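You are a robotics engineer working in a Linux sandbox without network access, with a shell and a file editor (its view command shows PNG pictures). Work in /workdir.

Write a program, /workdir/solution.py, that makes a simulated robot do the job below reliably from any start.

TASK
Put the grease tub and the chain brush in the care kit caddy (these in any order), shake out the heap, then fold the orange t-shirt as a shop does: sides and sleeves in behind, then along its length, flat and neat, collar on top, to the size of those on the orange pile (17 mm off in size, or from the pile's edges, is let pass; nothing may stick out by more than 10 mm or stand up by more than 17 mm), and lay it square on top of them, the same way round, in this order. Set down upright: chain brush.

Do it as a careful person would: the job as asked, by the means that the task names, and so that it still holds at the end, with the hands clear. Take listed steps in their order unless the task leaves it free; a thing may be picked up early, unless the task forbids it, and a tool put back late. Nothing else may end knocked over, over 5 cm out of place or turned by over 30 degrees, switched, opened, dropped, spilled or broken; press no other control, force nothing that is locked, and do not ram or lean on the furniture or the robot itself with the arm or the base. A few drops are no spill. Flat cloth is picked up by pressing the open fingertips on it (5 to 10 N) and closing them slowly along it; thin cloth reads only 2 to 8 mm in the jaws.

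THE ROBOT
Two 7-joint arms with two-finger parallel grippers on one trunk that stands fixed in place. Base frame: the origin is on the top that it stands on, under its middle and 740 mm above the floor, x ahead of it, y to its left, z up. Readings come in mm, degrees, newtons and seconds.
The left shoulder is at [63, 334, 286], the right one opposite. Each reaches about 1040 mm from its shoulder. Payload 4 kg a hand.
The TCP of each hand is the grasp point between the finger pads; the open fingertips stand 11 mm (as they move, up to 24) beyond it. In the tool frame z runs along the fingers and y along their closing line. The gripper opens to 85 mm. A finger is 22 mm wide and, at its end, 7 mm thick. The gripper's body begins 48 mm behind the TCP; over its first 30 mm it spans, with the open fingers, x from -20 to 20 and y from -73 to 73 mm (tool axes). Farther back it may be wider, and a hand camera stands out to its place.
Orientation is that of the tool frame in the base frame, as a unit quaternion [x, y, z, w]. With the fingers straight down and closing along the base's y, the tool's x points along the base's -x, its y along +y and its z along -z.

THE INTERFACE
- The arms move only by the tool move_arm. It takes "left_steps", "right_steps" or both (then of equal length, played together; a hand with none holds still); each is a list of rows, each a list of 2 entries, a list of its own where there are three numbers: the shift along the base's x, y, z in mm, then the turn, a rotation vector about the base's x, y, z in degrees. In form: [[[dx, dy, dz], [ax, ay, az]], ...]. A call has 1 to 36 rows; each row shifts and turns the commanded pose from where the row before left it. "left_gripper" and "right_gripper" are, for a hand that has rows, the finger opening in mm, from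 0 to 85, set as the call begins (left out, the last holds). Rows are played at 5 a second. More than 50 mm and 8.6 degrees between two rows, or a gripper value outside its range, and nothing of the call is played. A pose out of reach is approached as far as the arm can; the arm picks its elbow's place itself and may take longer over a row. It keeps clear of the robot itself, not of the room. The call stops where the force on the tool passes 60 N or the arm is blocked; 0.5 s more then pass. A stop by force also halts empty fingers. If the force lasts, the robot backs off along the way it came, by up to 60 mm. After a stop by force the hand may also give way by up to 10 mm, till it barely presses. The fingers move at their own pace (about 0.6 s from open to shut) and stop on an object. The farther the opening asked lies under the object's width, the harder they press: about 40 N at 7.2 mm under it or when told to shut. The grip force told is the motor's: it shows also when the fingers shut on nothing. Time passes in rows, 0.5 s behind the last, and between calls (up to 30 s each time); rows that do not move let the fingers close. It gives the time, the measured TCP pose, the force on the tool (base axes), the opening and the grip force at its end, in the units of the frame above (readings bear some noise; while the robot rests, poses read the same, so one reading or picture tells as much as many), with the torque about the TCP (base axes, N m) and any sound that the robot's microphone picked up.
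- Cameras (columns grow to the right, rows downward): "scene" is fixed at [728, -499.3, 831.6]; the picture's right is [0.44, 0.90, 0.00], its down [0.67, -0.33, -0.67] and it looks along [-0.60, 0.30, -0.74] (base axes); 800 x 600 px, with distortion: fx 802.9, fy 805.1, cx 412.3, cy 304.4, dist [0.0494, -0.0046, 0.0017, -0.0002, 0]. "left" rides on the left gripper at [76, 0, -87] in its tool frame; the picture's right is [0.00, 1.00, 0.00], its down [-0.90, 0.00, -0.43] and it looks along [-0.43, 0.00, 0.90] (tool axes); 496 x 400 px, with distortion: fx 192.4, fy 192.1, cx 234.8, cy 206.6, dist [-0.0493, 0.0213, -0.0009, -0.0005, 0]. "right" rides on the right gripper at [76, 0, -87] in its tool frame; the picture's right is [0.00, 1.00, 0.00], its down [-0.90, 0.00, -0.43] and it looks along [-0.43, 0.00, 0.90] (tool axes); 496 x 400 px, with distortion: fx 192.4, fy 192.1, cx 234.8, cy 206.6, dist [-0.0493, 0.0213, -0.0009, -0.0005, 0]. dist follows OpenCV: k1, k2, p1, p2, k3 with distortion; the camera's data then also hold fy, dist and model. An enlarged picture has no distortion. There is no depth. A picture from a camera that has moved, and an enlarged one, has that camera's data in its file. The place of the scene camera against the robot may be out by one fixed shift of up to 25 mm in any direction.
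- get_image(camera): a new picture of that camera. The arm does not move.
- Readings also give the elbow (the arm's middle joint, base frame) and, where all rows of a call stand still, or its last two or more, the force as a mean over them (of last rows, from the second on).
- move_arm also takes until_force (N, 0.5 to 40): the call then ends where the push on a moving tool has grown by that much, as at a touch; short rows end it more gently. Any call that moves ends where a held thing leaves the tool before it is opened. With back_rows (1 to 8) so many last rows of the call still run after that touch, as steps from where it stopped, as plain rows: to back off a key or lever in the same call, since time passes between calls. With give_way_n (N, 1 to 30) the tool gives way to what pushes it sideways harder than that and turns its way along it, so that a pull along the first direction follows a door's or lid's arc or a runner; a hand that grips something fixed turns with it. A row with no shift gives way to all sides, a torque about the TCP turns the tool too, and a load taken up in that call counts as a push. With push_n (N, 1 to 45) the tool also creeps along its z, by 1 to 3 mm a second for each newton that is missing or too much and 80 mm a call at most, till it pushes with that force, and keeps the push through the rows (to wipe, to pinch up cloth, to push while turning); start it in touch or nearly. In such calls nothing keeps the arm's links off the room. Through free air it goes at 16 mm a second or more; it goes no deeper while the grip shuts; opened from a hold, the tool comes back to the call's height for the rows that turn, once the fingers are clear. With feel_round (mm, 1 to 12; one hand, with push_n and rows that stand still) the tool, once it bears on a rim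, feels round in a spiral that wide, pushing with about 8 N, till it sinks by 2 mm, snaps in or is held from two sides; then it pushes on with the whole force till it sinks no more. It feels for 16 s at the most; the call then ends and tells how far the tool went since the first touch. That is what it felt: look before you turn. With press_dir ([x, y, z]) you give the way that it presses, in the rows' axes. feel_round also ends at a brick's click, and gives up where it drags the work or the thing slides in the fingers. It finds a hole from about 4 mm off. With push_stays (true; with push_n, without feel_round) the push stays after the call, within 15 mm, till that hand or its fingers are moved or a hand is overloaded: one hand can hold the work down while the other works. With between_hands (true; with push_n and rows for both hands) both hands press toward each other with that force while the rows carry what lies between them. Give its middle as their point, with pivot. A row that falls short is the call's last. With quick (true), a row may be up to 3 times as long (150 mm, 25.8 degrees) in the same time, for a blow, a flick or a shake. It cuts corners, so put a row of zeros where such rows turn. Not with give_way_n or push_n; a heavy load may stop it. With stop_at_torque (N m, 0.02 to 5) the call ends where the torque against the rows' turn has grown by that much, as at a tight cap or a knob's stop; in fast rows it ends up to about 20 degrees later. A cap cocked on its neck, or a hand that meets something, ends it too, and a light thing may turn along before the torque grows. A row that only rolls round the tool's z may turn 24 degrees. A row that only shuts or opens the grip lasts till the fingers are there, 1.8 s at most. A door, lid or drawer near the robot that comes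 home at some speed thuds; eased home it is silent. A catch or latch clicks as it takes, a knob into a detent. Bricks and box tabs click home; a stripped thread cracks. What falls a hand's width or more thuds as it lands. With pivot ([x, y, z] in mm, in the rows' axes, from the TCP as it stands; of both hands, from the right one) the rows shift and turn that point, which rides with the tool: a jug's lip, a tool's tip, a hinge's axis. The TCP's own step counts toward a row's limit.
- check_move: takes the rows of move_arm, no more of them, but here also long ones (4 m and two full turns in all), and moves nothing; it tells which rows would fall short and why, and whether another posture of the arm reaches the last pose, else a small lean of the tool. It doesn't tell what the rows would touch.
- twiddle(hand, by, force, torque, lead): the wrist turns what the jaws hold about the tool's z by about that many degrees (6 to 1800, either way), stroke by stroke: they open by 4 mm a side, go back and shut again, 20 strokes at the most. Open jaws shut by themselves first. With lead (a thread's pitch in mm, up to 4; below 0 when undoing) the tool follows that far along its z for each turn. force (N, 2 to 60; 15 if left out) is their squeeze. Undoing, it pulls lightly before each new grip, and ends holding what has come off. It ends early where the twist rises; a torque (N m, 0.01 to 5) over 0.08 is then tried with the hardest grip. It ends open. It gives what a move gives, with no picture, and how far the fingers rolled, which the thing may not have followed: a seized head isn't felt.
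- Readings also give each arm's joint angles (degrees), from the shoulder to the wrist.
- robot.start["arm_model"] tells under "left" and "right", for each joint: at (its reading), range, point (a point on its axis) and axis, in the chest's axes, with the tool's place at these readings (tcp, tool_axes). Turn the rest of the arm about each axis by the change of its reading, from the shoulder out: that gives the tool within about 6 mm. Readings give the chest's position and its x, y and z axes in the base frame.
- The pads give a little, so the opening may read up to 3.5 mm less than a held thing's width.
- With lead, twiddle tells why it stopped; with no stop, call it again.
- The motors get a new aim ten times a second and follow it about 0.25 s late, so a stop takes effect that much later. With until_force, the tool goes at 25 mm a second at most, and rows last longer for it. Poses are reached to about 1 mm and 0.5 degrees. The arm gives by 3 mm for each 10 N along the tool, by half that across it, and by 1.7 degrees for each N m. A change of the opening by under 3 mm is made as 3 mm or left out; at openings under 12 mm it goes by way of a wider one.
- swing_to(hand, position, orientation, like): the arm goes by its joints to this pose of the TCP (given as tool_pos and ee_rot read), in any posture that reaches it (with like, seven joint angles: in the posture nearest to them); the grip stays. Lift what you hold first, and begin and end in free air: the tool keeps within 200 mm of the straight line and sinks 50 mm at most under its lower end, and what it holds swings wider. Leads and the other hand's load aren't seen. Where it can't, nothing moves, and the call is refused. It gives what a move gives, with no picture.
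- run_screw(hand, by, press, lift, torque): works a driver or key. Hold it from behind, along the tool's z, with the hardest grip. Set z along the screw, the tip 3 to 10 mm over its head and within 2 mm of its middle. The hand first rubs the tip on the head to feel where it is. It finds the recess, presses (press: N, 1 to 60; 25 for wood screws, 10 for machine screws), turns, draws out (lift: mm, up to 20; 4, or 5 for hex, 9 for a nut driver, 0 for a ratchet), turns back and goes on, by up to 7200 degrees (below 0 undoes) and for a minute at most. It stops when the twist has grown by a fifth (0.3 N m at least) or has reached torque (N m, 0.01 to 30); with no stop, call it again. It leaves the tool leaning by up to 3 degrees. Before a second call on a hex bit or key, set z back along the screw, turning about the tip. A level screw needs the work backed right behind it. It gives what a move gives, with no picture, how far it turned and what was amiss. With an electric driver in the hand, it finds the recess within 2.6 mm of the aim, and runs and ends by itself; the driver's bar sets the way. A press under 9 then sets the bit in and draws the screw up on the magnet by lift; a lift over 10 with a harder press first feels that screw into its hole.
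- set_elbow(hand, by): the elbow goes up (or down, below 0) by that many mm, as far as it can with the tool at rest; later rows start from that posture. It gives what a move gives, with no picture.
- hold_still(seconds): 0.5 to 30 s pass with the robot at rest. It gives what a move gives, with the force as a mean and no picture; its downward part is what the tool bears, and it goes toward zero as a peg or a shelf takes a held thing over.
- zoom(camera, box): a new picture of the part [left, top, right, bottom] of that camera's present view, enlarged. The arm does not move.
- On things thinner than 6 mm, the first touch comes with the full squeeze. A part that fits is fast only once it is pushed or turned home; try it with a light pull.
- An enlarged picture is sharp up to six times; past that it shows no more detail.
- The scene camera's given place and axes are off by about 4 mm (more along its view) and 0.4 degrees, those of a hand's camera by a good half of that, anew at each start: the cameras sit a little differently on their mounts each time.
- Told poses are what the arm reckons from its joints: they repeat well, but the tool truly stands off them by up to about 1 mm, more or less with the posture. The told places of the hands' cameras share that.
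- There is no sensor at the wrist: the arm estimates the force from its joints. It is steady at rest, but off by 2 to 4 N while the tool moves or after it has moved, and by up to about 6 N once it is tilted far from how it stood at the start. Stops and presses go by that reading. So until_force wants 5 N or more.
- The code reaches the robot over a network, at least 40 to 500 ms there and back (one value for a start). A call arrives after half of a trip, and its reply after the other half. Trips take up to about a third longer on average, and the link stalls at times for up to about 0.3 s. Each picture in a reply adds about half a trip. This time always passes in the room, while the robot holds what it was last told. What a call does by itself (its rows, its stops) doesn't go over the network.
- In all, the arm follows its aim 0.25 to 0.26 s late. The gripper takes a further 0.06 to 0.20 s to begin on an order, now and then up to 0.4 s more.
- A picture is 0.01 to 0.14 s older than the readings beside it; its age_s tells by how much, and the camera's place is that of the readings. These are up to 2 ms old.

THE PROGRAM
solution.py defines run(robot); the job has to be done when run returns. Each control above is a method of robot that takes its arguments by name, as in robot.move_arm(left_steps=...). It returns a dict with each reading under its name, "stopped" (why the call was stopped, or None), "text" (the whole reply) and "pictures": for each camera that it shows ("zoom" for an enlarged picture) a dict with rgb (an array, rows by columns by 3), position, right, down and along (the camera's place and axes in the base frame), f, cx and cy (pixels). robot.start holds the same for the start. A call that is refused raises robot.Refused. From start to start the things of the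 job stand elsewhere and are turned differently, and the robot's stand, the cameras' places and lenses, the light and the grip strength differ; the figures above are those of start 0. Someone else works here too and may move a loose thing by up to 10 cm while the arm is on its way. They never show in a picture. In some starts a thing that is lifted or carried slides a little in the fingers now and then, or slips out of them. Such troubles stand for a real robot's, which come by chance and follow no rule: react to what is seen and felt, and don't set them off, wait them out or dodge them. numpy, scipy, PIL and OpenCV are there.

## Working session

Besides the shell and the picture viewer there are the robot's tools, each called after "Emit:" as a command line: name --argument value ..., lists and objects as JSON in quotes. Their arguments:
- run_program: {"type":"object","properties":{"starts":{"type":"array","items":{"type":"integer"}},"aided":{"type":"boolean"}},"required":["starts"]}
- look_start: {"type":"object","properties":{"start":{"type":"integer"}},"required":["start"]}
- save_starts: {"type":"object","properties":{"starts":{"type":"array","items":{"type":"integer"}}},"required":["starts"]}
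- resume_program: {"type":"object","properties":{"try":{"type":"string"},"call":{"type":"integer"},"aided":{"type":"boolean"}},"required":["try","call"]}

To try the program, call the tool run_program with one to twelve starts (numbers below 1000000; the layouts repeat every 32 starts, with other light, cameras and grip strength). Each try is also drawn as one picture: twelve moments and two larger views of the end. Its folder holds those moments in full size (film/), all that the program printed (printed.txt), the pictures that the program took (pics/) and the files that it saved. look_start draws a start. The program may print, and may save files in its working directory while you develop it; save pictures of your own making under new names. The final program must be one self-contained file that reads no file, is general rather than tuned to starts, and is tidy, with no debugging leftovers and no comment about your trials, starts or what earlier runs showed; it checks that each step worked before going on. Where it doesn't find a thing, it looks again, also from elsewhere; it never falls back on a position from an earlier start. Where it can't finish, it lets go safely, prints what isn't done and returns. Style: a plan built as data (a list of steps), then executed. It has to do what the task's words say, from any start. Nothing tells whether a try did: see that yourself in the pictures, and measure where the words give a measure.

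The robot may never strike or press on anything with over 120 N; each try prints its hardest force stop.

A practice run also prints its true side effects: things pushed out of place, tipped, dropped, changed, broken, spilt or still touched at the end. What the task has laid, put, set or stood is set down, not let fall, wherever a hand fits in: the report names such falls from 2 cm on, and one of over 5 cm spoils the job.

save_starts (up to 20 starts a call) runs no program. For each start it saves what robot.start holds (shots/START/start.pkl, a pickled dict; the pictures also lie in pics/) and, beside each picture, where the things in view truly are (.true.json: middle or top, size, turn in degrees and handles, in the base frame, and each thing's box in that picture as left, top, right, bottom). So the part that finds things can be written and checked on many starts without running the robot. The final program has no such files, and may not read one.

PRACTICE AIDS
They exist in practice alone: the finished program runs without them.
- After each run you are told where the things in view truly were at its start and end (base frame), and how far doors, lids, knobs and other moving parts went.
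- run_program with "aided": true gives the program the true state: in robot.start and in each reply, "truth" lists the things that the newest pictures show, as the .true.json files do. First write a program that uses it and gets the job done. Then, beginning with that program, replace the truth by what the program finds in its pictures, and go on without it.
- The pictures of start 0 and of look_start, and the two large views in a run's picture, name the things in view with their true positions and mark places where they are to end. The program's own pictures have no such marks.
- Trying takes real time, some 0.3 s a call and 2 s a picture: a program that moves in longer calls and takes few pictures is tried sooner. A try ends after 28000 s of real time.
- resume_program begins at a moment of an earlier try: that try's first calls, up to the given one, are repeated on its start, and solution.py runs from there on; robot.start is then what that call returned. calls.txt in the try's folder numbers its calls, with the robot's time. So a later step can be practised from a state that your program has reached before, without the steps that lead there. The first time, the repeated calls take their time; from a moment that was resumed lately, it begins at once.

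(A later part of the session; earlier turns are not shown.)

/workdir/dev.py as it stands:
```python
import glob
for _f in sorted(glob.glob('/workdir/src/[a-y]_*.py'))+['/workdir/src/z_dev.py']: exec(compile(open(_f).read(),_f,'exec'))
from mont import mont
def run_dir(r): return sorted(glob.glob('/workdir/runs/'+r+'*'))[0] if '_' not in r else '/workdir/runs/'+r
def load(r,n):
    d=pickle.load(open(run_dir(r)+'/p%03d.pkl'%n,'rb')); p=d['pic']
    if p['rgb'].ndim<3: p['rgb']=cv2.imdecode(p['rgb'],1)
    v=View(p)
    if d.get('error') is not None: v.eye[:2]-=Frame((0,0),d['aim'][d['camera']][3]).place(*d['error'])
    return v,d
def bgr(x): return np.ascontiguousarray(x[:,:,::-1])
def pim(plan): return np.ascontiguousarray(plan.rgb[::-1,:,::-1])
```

```bash
cd /workdir; cat src/b_arms.py src/i_pile.py src/y_plan.py
```

```text
# ---------------------------------------------------------------------------------------------
# Motion. A stop is [u, v, z, yaw]; the lean that keeps the arm clear is worked out here.
# ---------------------------------------------------------------------------------------------
LEANS = np.array([[0.0, 0.0]] + [tilt * toward(a) for tilt in (4, 8, 13, 18, 24, 30, 37, 45, 54)
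                                 for a in np.arange(0, 360, 15 if tilt > 10 else 30)])
MARGINS = {"joints": 24, "wall": 11, "bench": 14, "post": 15, "itself": 24, "things": 12, "other arm": 20}
RIGHT_SWIVELS = (-16.0, -32.0, -48.0, -64.0)
STEP, TURN, SWIVEL_PLAY, LEFT_PLAY = 46.0, 8.4, 8.0, 13.0


def with_leans(stop):
    return np.column_stack([np.tile(stop[:4], (len(LEANS), 1)), LEANS])


class Arms:
    """Moves both hands and keeps the newest readings."""

    def __init__(self, robot):
        self.robot = robot
        self.reading = dict(robot.start)
        self.chain = {hand: Chain(hand, robot.start["arm_model"][hand]) for hand in HANDS}
        self.things = np.zeros((0, 7))
        self.camera_error = {"left": np.zeros(2), "right": np.zeros(2)}
        self.aim, self.opening = {}, {hand: self.gap(hand) for hand in HANDS}
        for hand in HANDS:
            q = self.measured(hand)
            expected = heading(q[:2] - FOOT[hand]) + self.joints(hand)[6] * (-1 if hand == "left" else 1)
            q[3] = expected + wrap(q[3] - expected)
            self.aim[hand] = q

    def measured(self, hand):
        q = pose_from_reading(self.reading[hand + "_tool_pos"], self.reading[hand + "_ee_rot"])
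        if hand in self.aim:
            q[3] = self.aim[hand][3] + wrap(q[3] - self.aim[hand][3])
        return q

    def joints(self, hand):
        return np.array(self.reading[hand + "_joint angles"], float)

    def swivel(self, hand):
        return self.chain[hand].swivel(self.joints(hand))

    def gap(self, hand):
        return self.reading[hand + "_finger_gap"]

    def force(self, hand):
        return BENCH.T @ self.reading[hand + "_force"]

    def plan(self, stops, opening=None, cant=None, spacing=2 * STEP, steered=False):
        """Poses through the stops, with the least lean that keeps both arms clear. cant is the lean along the
        closing line that the last pose should have. In a steered plan, each pose ends with its elbow's swivel."""
        count = max(len(places) for places in stops.values())
        paths = {hand: [self.aim[hand][:4]] for hand in HANDS}
        for i in range(count):
            goals = {hand: stops[hand][min(i, len(stops[hand]) - 1)] if hand in stops else paths[hand][0] for hand in HANDS}
            moves = [np.array(goals[hand], float) - paths[hand][-1] for hand in HANDS]
            parts = int(np.ceil(max(max(norm(d[:3]) / spacing, abs(d[3]) / (3.8 * TURN), 1) for d in moves)))
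            for hand in HANDS:
                paths[hand] += list(np.linspace(paths[hand][-1], goals[hand], parts + 1)[1:])
        count = len(paths["left"]) - 1
        poses = {hand: np.column_stack([paths[hand][1:], np.tile(self.aim[hand][4:] * (hand not in stops), (count, 1))])
                 for hand in HANDS}
        swivel = {hand: np.full(count, self.swivel(hand)) for hand in HANDS}
        width = {hand: max(self.gap(hand), (opening or 0) * (hand in stops)) for hand in HANDS}
        for _ in range(2):
            for hand in sorted(stops, reverse=steered):
                neighbour = arm_balls(other(hand), poses[other(hand)], width[other(hand)], swivel[other(hand)])[0]
                free = steered and hand == "right"
                choices = np.tile(RIGHT_SWIVELS, (count, 1)) if free else swivel[hand][:, None]
                poses[hand], swivel[hand] = self.lean_along(hand, poses[hand], width[hand], choices, neighbour, cant)
                if not free:
                    swivel[hand] = np.clip(self.drift(hand, poses[hand]), *(np.array([-1, 1]) * (LEFT_PLAY if steered else 180)))
        return {hand: np.column_stack([poses[hand], swivel[hand]]) if steered else poses[hand] for hand in stops}

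    def drift(self, hand, poses):
        """The swivel that the elbow will take by itself at each pose of a path."""
        chain = self.chain[hand]
        return np.array([chain.swivel(angles) for angles in chain.follow(self.joints(hand), self.aim[hand], poses)])

    def strain(self, hand, poses, opening, swivel, neighbour):
        """What speaks against each of some poses: its lean, and all that it comes too near to."""
        room = clearances(hand, poses, opening, swivel, self.things, neighbour)
        lack = np.array([np.maximum(1 - room[name] / margin, 0) for name, margin in MARGINS.items()])
        return 0.5 * norm(poses[:, 4:]) + np.sum(15 * lack + 70 * lack ** 2, 0)

    def other_arm(self, hand):
        hand = other(hand)
        return arm_balls(hand, self.aim[hand], self.gap(hand), self.swivel(hand))[0][0]

    def lean_along(self, hand, poses, opening, swivels, neighbour, cant):
        """The cheapest sequence of leans along a path, and of the swivels that are open to each pose."""
        def effort(lean, swivel):
            return 0.4 * lean + 0.02 * lean ** 2 + 0.15 * np.abs(swivel)

        option, leans = np.divmod(np.arange(swivels.shape[1] * len(LEANS)), len(LEANS))
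        leans, angles = LEANS[leans], swivels[0, option]
        change = effort(norm(leans[:, None] - leans), angles[:, None] - angles).astype(np.float32)
        total, choices = effort(norm(leans - self.aim[hand][4:]), angles - self.swivel(hand)), []
        plays = (-SWIVEL_PLAY, SWIVEL_PLAY) if swivels.shape[1] > 1 else (0,)
        for i, q in enumerate(poses):
            states = np.column_stack([np.tile(q[:4], (len(leans), 1)), leans])
            cost = np.mean([self.strain(hand, states, opening, swivels[i, option] + play, neighbour[i]) for play in plays], 0)
            if cant is not None and i == len(poses) - 1:
                cost += 3 * np.abs(leans @ left_of(toward(q[3])) - cant) + 0.5 * norm(leans)
            if i:
                ways = total.astype(np.float32) + change
                choices.append(np.argmin(ways, 1))
                total = np.min(ways, 1)
            total = total + cost
        picked = [np.argmin(total)]
        for choice in reversed(choices):
            picked.append(choice[picked[-1]])
        picked = picked[::-1]
        return np.column_stack([poses[:, :4], leans[picked]]), swivels[np.arange(len(poses)), option[picked]]

    def sound_part(self, paths):
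        """How many poses of the paths can be followed before an elbow has strayed too far."""
        count = len(next(iter(paths.values())))
        for hand, poses in paths.items():
            swivel = self.drift(hand, poses)
            room = [clearances(hand, poses, 0, angle, self.things, self.other_arm(hand)) for angle in (swivel, 0)]
            strays = np.abs(swivel) > 35
            for name in ("wall", "post"):
                strays |= room[0][name] < np.minimum(room[1][name] - 7, 14)
            count = min([count, *np.nonzero(strays)[0]])
        return count

    def travel(self, stops, step=STEP, grip=None):
        """Takes one hand or both through their stops, and sets the elbows right where they stray."""
        stops = {hand: np.atleast_2d(np.array(places, float)) for hand, places in stops.items()}
        if "left" in stops and self.swivel("left") > 14 and self.aim["left"][2] < 60:
            self.set_elbow("left", 0)
        paths = self.plan(stops, grip, spacing=2 * step)
        count = self.sound_part(paths)
        while count < len(next(iter(paths.values()))):
            if count:
                self.go({hand: path[:count] for hand, path in paths.items()}, step=step, grip=grip)
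            for hand in paths:
                self.untwist(hand, 3)
            paths = self.plan({hand: path[count:, :4] for hand, path in paths.items()}, grip, spacing=2.1 * step)
            count = max(self.sound_part(paths), 1)
        self.go(paths, step=step, grip=grip)

    def steer(self, stops, step=STEP, spacing=45, cant=None, graze=False, tries=3):
        """Takes the hands through their stops, with the right elbow set so that its arm bends round what is in the way.
        With graze, the stops give the height of the lower fingertip."""
        paths = self.plan(stops, cant=cant, spacing=spacing, steered=True)
        if graze:
            paths = {hand: np.array([moved(grazing(q, self.gap(hand)), up=q[2]) for q in path]) for hand, path in paths.items()}
        while len(next(iter(paths.values()))):
            count = 36
            for hand, path in paths.items():
                wanted, play = (path[:, 6], SWIVEL_PLAY + 3) if hand == "right" else (np.zeros(len(path)), LEFT_PLAY)
                if np.any(np.abs(self.drift(hand, path[:2, :6]) - wanted[:2]) > play):
                    self.set_elbow(hand, wanted[:2].mean())
                strays = np.abs(self.drift(hand, path[:, :6]) - wanted) > play
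                count = max(min([count, *np.nonzero(strays)[0]]), 1)
            try:
                self.go({hand: path[:count, :6] for hand, path in paths.items()}, step=step)
            except OutOfReach:
                if tries == 1:
                    raise
                reached = np.argmin(norm(paths["right"][:count, :3] - self.aim["right"][:3]))
                rest = {hand: path[min(reached + 1, len(path) - 1):, :4] for hand, path in paths.items()}
                return self.steer(rest, step, spacing / 2, cant, tries=tries - 1)
            paths = {hand: path[count:] for hand, path in paths.items()}

    def set_elbow(self, hand, swivel):
        """Raises or lowers an elbow to a swivel, with the tool at rest."""
        chain = self.chain[hand]
        now, then = (chain.place(joints)[2][3, 2] for joints in (self.joints(hand), chain.posture(self.aim[hand], swivel)))
        joints = self.joints(hand) #DEV
        reply = self.robot.set_elbow(hand=hand, by=float(then - now + 5 * np.sign(then - now)))
        self.reading.update(reply)
        DEV["calls"] = DEV.get("calls", 0) + 1; log("#%d elbow" % DEV["calls"], hand, "by %.0f" % (then - now), "sw %.0f -> %.0f want %.0f" % (chain.swivel(joints), chain.swivel(self.joints(hand)), swivel), self.joints(hand).round(), self.reading["time_s"], np.round(self.measured(hand) - self.aim[hand], 1), reply["stopped"] or "", [l for l in reply["text"].split("\n") if not l.startswith(("left_", "right_", "time_s", "chest", "left joints", "right joints"))]) #DEV
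        if reply["stopped"]:
            raise Trouble(reply["stopped"])

    def cut(self, paths, step):
        """Cuts the hands' paths into poses that lie one row apart."""
        poses = {hand: [self.aim[hand].copy()] for hand in paths}
        for hand in paths:
            if self.aim[hand][2] > 30 and not 0.5 < self.gap(hand) < 15:
                poses[hand][0][:3] += np.clip(self.measured(hand)[:3] - self.aim[hand][:3], -1.5, 1.5)
        for i in range(max(len(path) for path in paths.values())):
            goals = {hand: path[min(i, len(path) - 1)] for hand, path in paths.items()}
            length = step[i] if np.ndim(step) else step
            moves = [(poses[hand][-1], goals[hand]) for hand in paths]
            count = max(max(norm(end[:3] - start[:3]) / length, turn_between(start, end) / TURN, 1) for start, end in moves)
            for hand in paths:
                poses[hand] += list(np.linspace(poses[hand][-1], goals[hand], int(np.ceil(count - 0.01)) + 1)[1:])
        return {hand: np.array(chain) for hand, chain in poses.items()}

    def go(self, paths, step=STEP, grip=None, **options):
        """Takes the hands through their poses together. Tells whether a touch ended the move."""
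        chains = self.cut({hand: np.atleast_2d(path) for hand, path in paths.items()}, step)
        count = len(next(iter(chains.values()))) - 1
        for first in range(0, count, 36):
            call = dict(options)
            for hand, chain in chains.items():
                part = chain[first:first + 37]
                axes = tool_axes(part)
                shifts = np.diff(part[:, :3] - TCP_TO_TIP * axes[:, :, 2], axis=0) @ BENCH.T
                turns = Rotation.from_matrix(BENCH @ axes[1:] @ np.swapaxes(BENCH @ axes[:-1], 1, 2))
                call[hand + "_steps"] = np.stack([shifts, turns.as_rotvec(degrees=True)], 1).tolist()
                if grip is not None:
                    call[hand + "_gripper"] = self.opening[hand] = float(grip)
                self.aim[hand] = part[-1].copy()
            before = {h: self.joints(h) for h in HANDS} #DEV
            reply = self.robot.move_arm(**call)
            self.reading.update(reply)
            trace_move(self, chains, first, reply, before, options) #DEV
            short = "out of reach" in reply["text"] and any(
                norm(self.measured(hand)[:3] - self.aim[hand][:3]) > 8 for hand in chains)
            if reply["stopped"] or short or "push_n" in options:
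                for hand in chains:
                    self.aim[hand] = self.measured(hand)
                    self.aim[hand][2] -= 0.3 * max(self.force(hand)[2], 0)
            if reply["stopped"] and "as much as was asked" in reply["stopped"]:
                return True
            if reply["stopped"] and "left the tool" in reply["stopped"] and all(self.gap(hand) > 20 for hand in chains):
                rest = {hand: chain[np.argmin(norm(chain[:, :3] - self.aim[hand][:3])) + 1:] for hand, chain in chains.items()}
                return self.go({hand: [*part, chains[hand][-1]] for hand, part in rest.items()}, **options)
            if reply["stopped"] and "left the tool" in reply["stopped"]:
                raise Slip("the load has slipped from the fingers")
            if reply["stopped"]:
                raise Trouble(reply["stopped"])
            if short:
                raise OutOfReach("a pose was out of reach")
        return False

    def grip(self, hands, opening, rows=2, **options):
        self.go({hand: [self.aim[hand]] * rows for hand in hands}, grip=opening, **options)

    def swing(self, hand, q, swivel=0.0):
        """Moves an arm by its joints to a pose in free air, and sets its elbow."""
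        axes = BENCH @ tool_axes(q)
        joints = self.joints(hand) #DEV
        reply = self.robot.swing_to(hand=hand, position=(BENCH @ q[:3] - TCP_TO_TIP * axes[:, 2]).tolist(),
                                    orientation=Rotation.from_matrix(axes).as_quat().tolist(),
                                    like=np.clip(self.chain[hand].posture(q, swivel), -175, 175).tolist())
        self.reading.update(reply)
        self.aim[hand] = np.array(q, float)
        DEV["calls"] = DEV.get("calls", 0) + 1; log("#%d swing" % DEV["calls"], hand, joints.round(), self.joints(hand).round(), self.reading["time_s"], np.round(self.measured(hand) - q, 1), reply["stopped"] or "", "gap", self.gap(hand)) #DEV
        self.aim[hand] = self.measured(hand)
        if reply["stopped"]:
< truncated lines 249-344 >
...: grazing(moved(arms.aim[hand], by * line.along), max(gap, 10)) for hand in HANDS}, grip=gap)


def hangs_below(arms, frame, level):
    """Whether cloth hangs down past a level, between the hands."""
    view = arms.look("scene")
    x, z = np.meshgrid(np.arange(-110.0, 110, 2), np.arange(0.0, 300, 2))
    pixels = view.project(np.dstack([frame.place(x, 0), z])).astype(np.float32)
    cloth = opened(orange(cv2.remap(view.rgb, pixels[..., 0], pixels[..., 1], cv2.INTER_LINEAR)), 2)
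    log("hangs to", [z[cloth & (abs(x - k) < 15)].min(initial=999) for k in (-60, 0, 60)], "level", round(level)) #DEV
    return np.sum(cloth & (z < level)) > 60


def take_shoulders(job):
    """Pinches all layers of the folded shirt at both its shoulders, and lifts it."""
    own = align_frame(job, -200)
    arms, shirt = job.arms, job.shirt
    rows = np.array([side_edges(own, -33, 3) + [8, -8], side_edges(own, -50, 6), side_edges(own, -90, 25)])
    places, top = np.array([rows[:, 1].max() + 20, rows[:, 0].min() - 20]), collar_top(own)
    edge = max(own[abs(own[:, 0] - x) < 9, 1].max() for x in places)
    fold = np.mean([own[abs(own[:, 0] - x) < 15, 1].min() for x in places / 2])
    inner = top - np.clip(85 + 1.6 * (top - fold - 235), 70, 115)
    line = Frame(shirt.place(places.mean(), inner + 40), shirt.angle + 180)
    log("shoulders", rows.round().tolist(), "top", top.round(), "edge", edge.round(), "L", (top - fold).round(), "inner", (inner - top).round()) #DEV
    arms.travel({"left": [*line.place(130, 60), 240, line.angle - 270]})
    arms.travel({"right": [[400, 120, 260, 130], [*line.place(-110, -20), 220, line.angle + 30]]})
    arms.steer(in_turn(hanging(line, np.ptp(places) + 30, 130)))
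    pinch_layers(arms, shirt, places, inner, min(edge + 2, inner + 84))
    for least, inward, deeper in ((5.3, 6, 9), (4.5, 10, 0)):
        thin = np.array([arms.gap(hand) < least for hand in HANDS])
        if thin.any():
            log("layers again", arms.gap("left"), arms.gap("right")) #DEV
            arms.grip(HANDS, 26)
            arms.go({hand: moved(arms.aim[hand], up=45) for hand in HANDS}, step=12)
            places, inner = places + thin * [inward, -inward], inner - deeper
            pinch_layers(arms, shirt, places, inner, min(edge + 2, inner + 84))
    line, width, reach = Frame(shirt.place(places.mean(), inner + 9), line.angle), np.ptp(places), inner - fold + 5

    def lead(*way):
        arms.steer(in_turn(*[hanging(Frame(line.place(0, y), line.angle), width, z) for y, z in way]), step=25)

    def all_layers():
        log("layers", arms.gap("left"), arms.gap("right")) #DEV
        return min(arms.gap(hand) for hand in HANDS) > 3.2

    way_back = [(0, 10)]
    if all_layers():
        lead((15, 55), (50, 120))
        way_back = [(15, 55), (-5, 12)]
    if all_layers():
        lead((105, 175), (155, 240), (160, 320))
        way_back = [(250, 400), (310, 380), (310, 330), (190, 220), (60, 90), (-35, 12)]
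    if all_layers() and not hangs_below(arms, Frame(line.place(0, 160), line.angle), 320 - reach - 75):
        job.held = width, reach, top - fold - 16
        return
    lead(*way_back)
    stroke_out(arms, shirt.along, 25, {hand: 12 for hand in HANDS})
    raise Trouble("a hand does not hold all layers")


def lay_on_pile(job):
    """Carries the hanging shirt round the post and draws it onto the pile, its fold first."""
    arms, pile, (width, reach, length) = job.arms, job.pile, job.held
    fold = PILE_MIDDLE[1] + 1.5 - length / 2

    def over_pile(*way):
        return in_turn(*[hanging(Frame(pile.place(0, y), pile.angle), width, PILE_TOP + z) for y, z in way])

    clear = reach + 62
    way = [Frame((10, 160), 125), Frame((-120, 90), 110), Frame((pile.origin[0] - 10, 40), (pile.angle + 100) / 2)]
    arms.steer(in_turn(*[hanging(frame, width, PILE_TOP + clear + z) for frame, z in zip(way, (-20, 0, 0))]), step=35)
    arms.steer(over_pile((-130, clear), (fold - 8, clear - 12)), step=30)
    check_hold(arms, HANDS)
    arms.steer(over_pile(*[(fold + y * reach, z * reach) for y, z in DRAWN_OUT], (fold + reach, 10)), step=20, spacing=22)
    check_hold(arms, HANDS)
    arms.grip(HANDS, 36)
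    with contextlib.suppress(OutOfReach):
        arms.steer(over_pile((fold + reach + 8, 14), (5, 14)), step=12, spacing=25, graze=True)
    with contextlib.suppress(OutOfReach):
        arms.steer({hand: [moved(arms.aim[hand][:4], -10 * pile.along, 50)] for hand in HANDS}, step=25)
    arms.steer(in_turn(hanging(Frame(pile.place(0, -60), pile.angle), width + 50, 240)), step=25, spacing=70)
    arms.steer({"right": [[-50, 110, 260, 170], [200, 150, 300, 120]]}, spacing=70)


def top_shirt(job):
    """The places that the laid shirt covers, in the pile's frame, and its height at each."""
    if job.relief is None:
        arms, centre, yaw, views = job.arms, job.pile.place(0, -112), -120, []
        for side in (0, -1, 1):
            arms.travel({"left": viewpoint(centre + side * 70 * left_of(toward(yaw)), 410, yaw)}, grip=60)
            arms.untwist("left")
            views.append(close_view(arms, "left", centre - 150, centre + 150, 80))
        log("PILE", DEV["n"] - 4) #DEV
        x, y = np.meshgrid(np.arange(-125, 125.0), np.arange(-255, 40.0))
        height = relief(views, job.pile.place(x, y), PILE_TOP + np.arange(-4, 62, 1.5)) - PILE_TOP
        height = ndimage.gaussian_filter(height, 3)
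        pixels = views[0].project(np.dstack([job.pile.place(x, y), PILE_TOP + np.maximum(height, 8)])).astype(np.float32)
        colour = closed(orange(cv2.remap(views[0].rgb, pixels[..., 0], pixels[..., 1], cv2.INTER_LINEAR)), 12)
        raised = height > np.where((y > -58) & (abs(x) < 45), 2, 11)
        parts = blobs(opened(ndimage.binary_fill_holes(ndimage.binary_fill_holes(colour) & raised), 4), 20000)
        if not parts:
            raise Trouble("the shirt is not seen on the pile")
        rim = (ndimage.distance_transform_edt(parts[0]) < 9) & (y < -45)
        height[rim] = np.minimum(height[rim], np.median(height[parts[0]]))
        job.relief = np.stack([x, y], -1)[parts[0]], height[parts[0]]
        log("edges", top_edges(job.relief[0]).round().tolist(), "high", job.relief[1].max().round()) #DEV
    return job.relief


def top_edges(own):
    """The laid shirt's lowest x and y, and its highest x and y."""
    sides = np.median([side_edges(own, y, 5) for y in range(-180, -40, 10)], 0)
    fold = np.percentile([own[abs(own[:, 0] - x) < 3, 1].min(initial=0) for x in range(-70, 71, 5)], 20)
    return np.array([[sides[1], fold], [sides[0], own[:, 1].max()]])


def humps(own, height, least):
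    """The places that stand up, from the fold to the collar."""
    least = min(least, np.median(height) + 11)
    height, found = height * np.all(np.abs(own - PILE_MIDDLE) < [84, 108], 1), []
    while height.max() > least and len(found) < 7:
        found.append(np.clip(own[np.argmax(height)], PILE_MIDDLE - [74, 98], PILE_MIDDLE + [74, 104]))
        log("pat", found[-1], height.max().round()) #DEV
        height[norm(own - found[-1]) < 36] = 0
    return sorted(found, key=lambda hump: hump[1])


def press(job, x, way, turn):
    """Leads the left hand's fingertips along a way on the pile, given as y and height, from above and back up."""
    arms, pile = job.arms, job.pile
    (first, _), (last, _) = way[0], way[-1]
    yaw = nearest_yaw("left", pile.place(x, first), pile.angle + turn, -130 - 0.67 * turn)
    arms.travel({"left": [*pile.place(x, first), PILE_TOP + 70, yaw]}, grip=22)
    end = grazing(arms.plan({"left": [[*pile.place(x, last), PILE_TOP + 9, yaw]]}, cant=0)["left"][-1], 22)
    way = [(first, 70), *way, (last, 70)]
    arms.go({"left": [moved(end, (y - last) * pile.along, PILE_TOP + z + 1) for y, z in way]}, step=21)
    job.relief = None


def pat_down(job, limits):
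    """Presses the places that stand up, once for each of some heights."""
    for least in limits:
        for x, y in humps(*top_shirt(job), least):
            press(job, x, [(y, 9), (y, 9)], 0)


def smooth_collar(job):
    """Strokes both ends of the collar outward."""
    own = top_shirt(job)[0]
    neck = np.mean(top_edges(own)[:, 0])
    for side in (1, -1):
        half = own[abs(side * (own[:, 0] - neck) - 50) < 32]
        x, y = half[half[:, 1] > half[:, 1].max() - 3].mean(0)
        log("collar", round(x), round(y)) #DEV
        press(job, x, [(y - 34, 40), (y - 24, 20), (y - 14, 14), (y - 4, 13), (y + 4, 13)], 90)


def fold_at(own, x):
    return np.median([own[abs(own[:, 0] - x - k) < 3, 1].min(initial=0) for k in range(-15, 16, 5)])


def draw_square(job):
    """Draws the shirt by its fold or by its shoulders, where it lies askew or its ends lie off those of the pile."""
    arms, pile = job.arms, job.pile
    for most_aside in (10, 16):
        own = top_shirt(job)[0]
        fold, top = top_edges(own)[:, 1]
        aside = np.mean([side_edges(own, fold + y, 5) for y in (40, 55, 70)])
        slant = fold_at(own, aside + 55) - fold_at(own, aside - 55)
        askew, spare = abs(aside) > most_aside or abs(slant) > 13, np.clip(PILE_SIZE[1] - 8 - (top - fold), 0, 12)
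        beyond = np.array([PILE_MIDDLE[1] - fold, top - PILE_MIDDLE[1]]) - PILE_SIZE[1] / 2
        if not askew and spare < 7 and beyond.max() < 7 and beyond.min() > -14:
            return
        to_fold, to_collar = (spare + np.array([1, -1]) * (beyond[1] - beyond[0])) / 2
        log("square", beyond.round(), "to", round(to_fold), round(to_collar), "aside", round(aside), "slant", round(slant)) #DEV
        if askew or to_fold > 4:
            x = np.clip(aside + 2.5 * slant, -52, 60)
            by = np.clip(to_fold + 0.7 * (fold_at(own, x) - fold) + 7, 10, 32)
            tug(arms, pile.place(x, fold_at(own, x)), -pile.along, by, PILE_TOP + 5, -190, np.clip(-aside, -25, 25) * pile.across)
            job.relief = None
        if to_collar > 6 and not askew:
            for x in (-66, 66):
                edge = pile.place(x, own[abs(own[:, 0] - x) < 8, 1].max())
                tug(arms, edge, pile.along, min(to_collar + 6, 24), PILE_TOP + 5, -190)
            job.relief = None


def check_pile(job):
    """Measures the laid shirt against the pile."""
    own, height = top_shirt(job)
    edges = top_edges(own)
    size, off = edges[1] - edges[0] - PILE_SIZE, np.abs(edges - PILE_MIDDLE) - PILE_SIZE / 2
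    if max(np.abs(size).max(), np.abs(off).max()) > 17:
        raise Trouble("it is off by %.0f mm in size and by %.0f mm at an edge" % (np.abs(size).max(), np.abs(off).max()))
    if height.max() > np.median(height) + 17:
        raise Trouble("a part stands up by %.0f mm" % (height.max() - np.median(height)))


# ---------------------------------------------------------------------------------------------
# The plan. Each step has a name, an action with its arguments, and the step from which the work
# is taken up again if it goes wrong (None where that would not help).
# ---------------------------------------------------------------------------------------------
KIT, HEAP, SIDES = "find the care kit", "open the heap", "fold the first side in"
PLAN = [
    ("check the left hand's camera", check_camera, (), "check the left hand's camera"),
    ("make room for the right hand", make_room, (), "make room for the right hand"),
    (KIT, look_over_kit, (), KIT),
    ("put the grease tub in the caddy", stow, (TUB,), KIT),
    ("see that the chain brush stands", right_brush, (), KIT),
    ("put the chain brush in the caddy", stow, (BRUSH,), KIT),
    ("leave the chain brush upright", right_brush, (), KIT),
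    (HEAP, open_heap, (), HEAP),
    ("shake the shirt by its sleeves", shake_by_sleeves, (), HEAP),
    ("shake the shirt by its hem", shake_by_hem, (), HEAP),
    ("lay the shirt face down", lay_face_down, (), HEAP),
    ("stretch the sleeves", stretch_sleeves, (), SIDES),
    (SIDES, fold_side, (-1,), SIDES),
    ("fold the second side in", fold_side, (1,), SIDES),
    ("fold the shirt along its length", fold_length, (), SIDES),
    ("find the pile", find_pile, (), "find the pile"),
    ("make room at the shirt's shoulders", clear_bottles, (), SIDES),
    ("lift the folded shirt", take_shoulders, (), SIDES),
    ("lay the shirt on the pile", lay_on_pile, (), None),
    ("pat the shirt flat", pat_down, ((30,),), "pat the shirt flat"),
    ("smooth the collar", smooth_collar, (), "draw the shirt square"),
    ("draw the shirt square", draw_square, (), "pat down what still stands up"),
    ("pat down what still stands up", pat_down, ((32, 33, 34),), "pat down what still stands up"),
    ("get the shirt square and flat on the pile", check_pile, (), "draw the shirt square"),
]
TRIES = 3


class Job:
    """What is known about the bench."""

    def __init__(self, robot):
        self.arms = Arms(robot)
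        self.caddy, self.bottles, self.places = None, [], {}
        self.shirt, self.sight, self.held = None, None, None
        self.pile, self.relief = None, None


def let_go(job):
    """Sets down what the hands hold, opens them and draws them back."""
    arms, job.sight, job.relief = job.arms, None, None
    shut = [hand for hand in HANDS if arms.opening[hand] < max(arms.gap(hand) - 3, 1)]
    high = {hand: arms.aim[hand] for hand in shut if arms.gap(hand) > 0.6 and arms.aim[hand][2] > 12}
    with contextlib.suppress(Trouble, arms.robot.Refused):
        if any(arms.gap(hand) > 15 for hand in high):
            arms.go({hand: moved(q, up=8 - q[2]) for hand, q in high.items()}, step=5, until_force=7)
        elif high:
            arms.go(arms.plan({hand: [moved(q[:4], up=12 - q[2])] for hand, q in high.items()}), step=10, until_force=9)
    for hand in HANDS:
        with contextlib.suppress(Trouble, arms.robot.Refused):
            if hand in shut:
                arms.grip([hand], min(arms.gap(hand) + 20, 85))
            if arms.aim[hand][2] < 130:
                arms.go({hand: backed_off(arms.aim[hand], 90)}, step=20)


def run(robot):
    job, names = Job(robot), [step[0] for step in PLAN]
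    index, failures = 0, []
    while index < len(PLAN):
        name, action, arguments, again = PLAN[index]
        log("==", name, "call", DEV.get("calls", 0), "pic", DEV["n"]) #DEV
        dev_save(job, name) #DEV
        try:
            action(job, *arguments)
            index += 1
        except (Trouble, robot.Refused, ValueError, IndexError) as trouble:
            print("Could not %s: %s." % (name, trouble))
            log("TROUBLE", repr(trouble), "" if isinstance(trouble, Trouble) else __import__("traceback").format_exc()) #DEV
            let_go(job)
            failures.append(name)
            if again is None or failures.count(name) == TRIES:
                print("Not done: %s." % "; ".join(names[index:]))
                return
            index = names.index(HEAP if isinstance(trouble, Spoilt) and again == SIDES else again)
    print("Done: the tub and the brush are in the caddy, and the folded shirt lies on the pile.")
```

```bash
cd /workdir; python3 uv.py 067; cat runs/067_start123/printed.txt; tail -25 runs/067_start123/calls.txt | cut -c1-260; ls runs/067_start123
```

```text
112 347 x  -88.. 94 ( -90.. 98) y -107(-115)..108 len 223 top 28 med 20 neck [-14.  95.] sets 5
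113 406 x  -96.. 90 (-101.. 93) y  -93(-125)..100 len 225 top 33 med 27 neck [-17.  89.] sets 8
114 312 x  -96.. 91 (-101.. 93) y -120(-124)..103 len 227 top 32 med 27 neck [-4. 98.] sets 4
115 307 x  -84.. 99 ( -90..102) y -114(-117)..110 len 227 top 30 med 23 neck [  2. 106.] sets 4
116 317 x  -92.. 87 ( -95.. 95) y -121(-127)..109 len 236 top 25 med 20 neck [-16. 101.] sets 4
117 323 x  -88.. 96 ( -92.. 98) y -106(-107)..123 len 230 top 30 med 23 neck [ -7. 110.] sets 4
118 338 x  -78..101 ( -82..107) y -108(-112)..116 len 228 top 28 med 21 neck [  0. 114.] sets 5
119 301 x  -87.. 93 ( -90.. 97) y -107(-108)..111 len 219 top 31 med 24 neck [-1. 99.] sets 3
120 320 x  -87.. 90 ( -90.. 93) y -111(-119)..111 len 230 top 30 med 21 neck [  2. 101.] sets 5
121 348 x  -76..106 ( -84..121) y  -96(-102)..123 len 225 top 31 med 23 neck [  8. 118.] sets 5
122 354 x  -84.. 97 ( -87..100) y -113(-116).. 98 len 214 top 32 med 24 neck [ -7. 101.] sets 5
Could not lay the shirt on the pile: stopped in row 12 (left hand): the arm was blocked (arm near the other arm); the commanded pose is now the measured one.
Not done: lay the shirt on the pile; pat the shirt flat; smooth the collar; draw the shirt square; pat down what still stands up; get the shirt square and flat on the pile.
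187 421.5 s move_arm
188 421.9 s get_image
189 425.7 s move_arm
190 427.3 s set_elbow
191 429.8 s move_arm
192 431.0 s set_elbow
193 432.6 s set_elbow
194 433.9 s move_arm
195 435.1 s set_elbow
196 436.5 s move_arm
197 437.7 s set_elbow
198 439.0 s move_arm
199 440.2 s set_elbow
200 441.8 s set_elbow
201 443.0 s move_arm
202 445.6 s set_elbow
203 447.1 s move_arm
204 451.4 s move_arm
205 454.7 s set_elbow
206 457.9 s move_arm
207 462.4 s move_arm
208 463.9 s move_arm
209 466.5 s move_arm
210 468.4 s move_arm
211 469.7 s move_arm
calls.txt
film
film.png
pics
printed.txt
solution.py
```

```bash
cd /workdir; sed -n 245,330p src/b_arms.py; sed -n 1,45p src/i_pile.py
```

```text
        self.aim[hand] = np.array(q, float)
        DEV["calls"] = DEV.get("calls", 0) + 1; log("#%d swing" % DEV["calls"], hand, joints.round(), self.joints(hand).round(), self.reading["time_s"], np.round(self.measured(hand) - q, 1), reply["stopped"] or "", "gap", self.gap(hand)) #DEV
        self.aim[hand] = self.measured(hand)
        if reply["stopped"]:
            raise Trouble(reply["stopped"])

    def untwist(self, hand, limit=15, swivel=0.0):
        """Brings an elbow that has strayed back to its swivel, if the arm can do so where it is."""
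        if abs(self.swivel(hand) - swivel) > limit or abs(self.joints(hand)[2]) > 2 * limit:
            with contextlib.suppress(self.robot.Refused):
                self.swing(hand, self.aim[hand], swivel)

    def spare_wall(self, poses):
        """Swings the left elbow away from the wall if a path would bring it near."""
        chain = self.chain["left"]
        elbows = [chain.place(joints)[2][3] for joints in chain.follow(self.joints("left"), self.aim["left"], poses)]
        excess = np.max(elbows, 0)[1] + ELBOW_WIDTH + 12 - WALL
        if excess > 0:
            self.untwist("left", 0, self.swivel("left") - 4 - excess / 4)

    def look(self, camera, box=None):
        if box is None:
            reply = self.robot.get_image(camera=camera)
        else:
            reply = self.robot.zoom(camera=camera, box=[int(round(side)) for side in box])
        trace_picture(self, camera, box, reply) #DEV
        view = View(reply["pictures"][camera if box is None else "zoom"])
        if camera in HANDS:
            view.eye[:2] -= Frame((0, 0), self.aim[camera][3]).place(*self.camera_error[camera])
        return view


# ---------------------------------------------------------------------------------------------
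# Onto the pile
# ---------------------------------------------------------------------------------------------
PILE_AREA = ((-560.0, BENCH_EDGE), (-60.0, 220.0))
PILE_VIEWS = ((-270, -30), (-350, -60), (-240, -110))
PILE_SIZE, PILE_TOP, PILE_MIDDLE = np.array([189.0, 229.0]), 62.0, np.array([0.0, -106.0])
DRAWN_OUT = ((-0.085, 1.04), (0.09, 0.87), (0.37, 0.64), (0.645, 0.385), (0.855, 0.17))


def round_post(arms, to_pile):
    """Swings the left arm between its own foot and the post, to the pile's side of them or back."""
    here, there = (-20, -100) if to_pile else (-100, -20)
    if (heading(arms.aim["left"][:2] - FOOT["left"]) < -60) != to_pile:
        arms.travel({"left": [*(FOOT["left"] + 235 * toward(here)), 385, here - 20]})
        arms.swing("left", np.array([*(FOOT["left"] + 235 * toward(there)), 385, there - 20, 0, 0]))


def find_pile(job):
    """Finds the top shirt of the orange pile, and the way its collar points."""
    arms = job.arms
    round_post(arms, True)
    centre = find_cloth(arms, "left", [viewpoint(place, 480, -120) for place in PILE_VIEWS], PILE_AREA, PILE_TOP - 10)
    for height, yaw in ((420, -120), (440, -100), (400, -140)):
        arms.travel({"left": viewpoint(centre, height, yaw)})
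        plan = close_look(arms, "left", centre - 190, centre + 190, PILE_TOP - 10)
        mask = cloth_mask(plan)
        centre = plan.grid[mask].mean(0)
        fits = [fit_outline(plan, mask, FOLDED, Frame(centre + 113 * toward(angle), angle)) for angle in (60, 90, 120)]
        job.pile, misfit = min(fits, key=lambda fit: np.abs(fit[1]).mean())
        log("pile", job.pile.origin.round(), round(job.pile.angle, 1), np.abs(misfit).mean().round(1)) #DEV
        if np.abs(misfit).mean() < 6:
            round_post(arms, False)
            return
    raise Trouble("the pile's outline is not clear")


def clear_bottles(job):
    """Draws the folded shirt back by its fold, where a bottle leaves no room for a hand at its shoulders."""
    for _ in range(2):
        survey(job, -120, 400, 12)
        own = align_frame(job, -200)
        bottles = [job.shirt.own(centre) for centre, height in job.bottles if height > 50]
        room = min([y + 0.5 * max(abs(abs(x) - 72) - 25, 0) for x, y in bottles if y > -30], default=np.inf)
```

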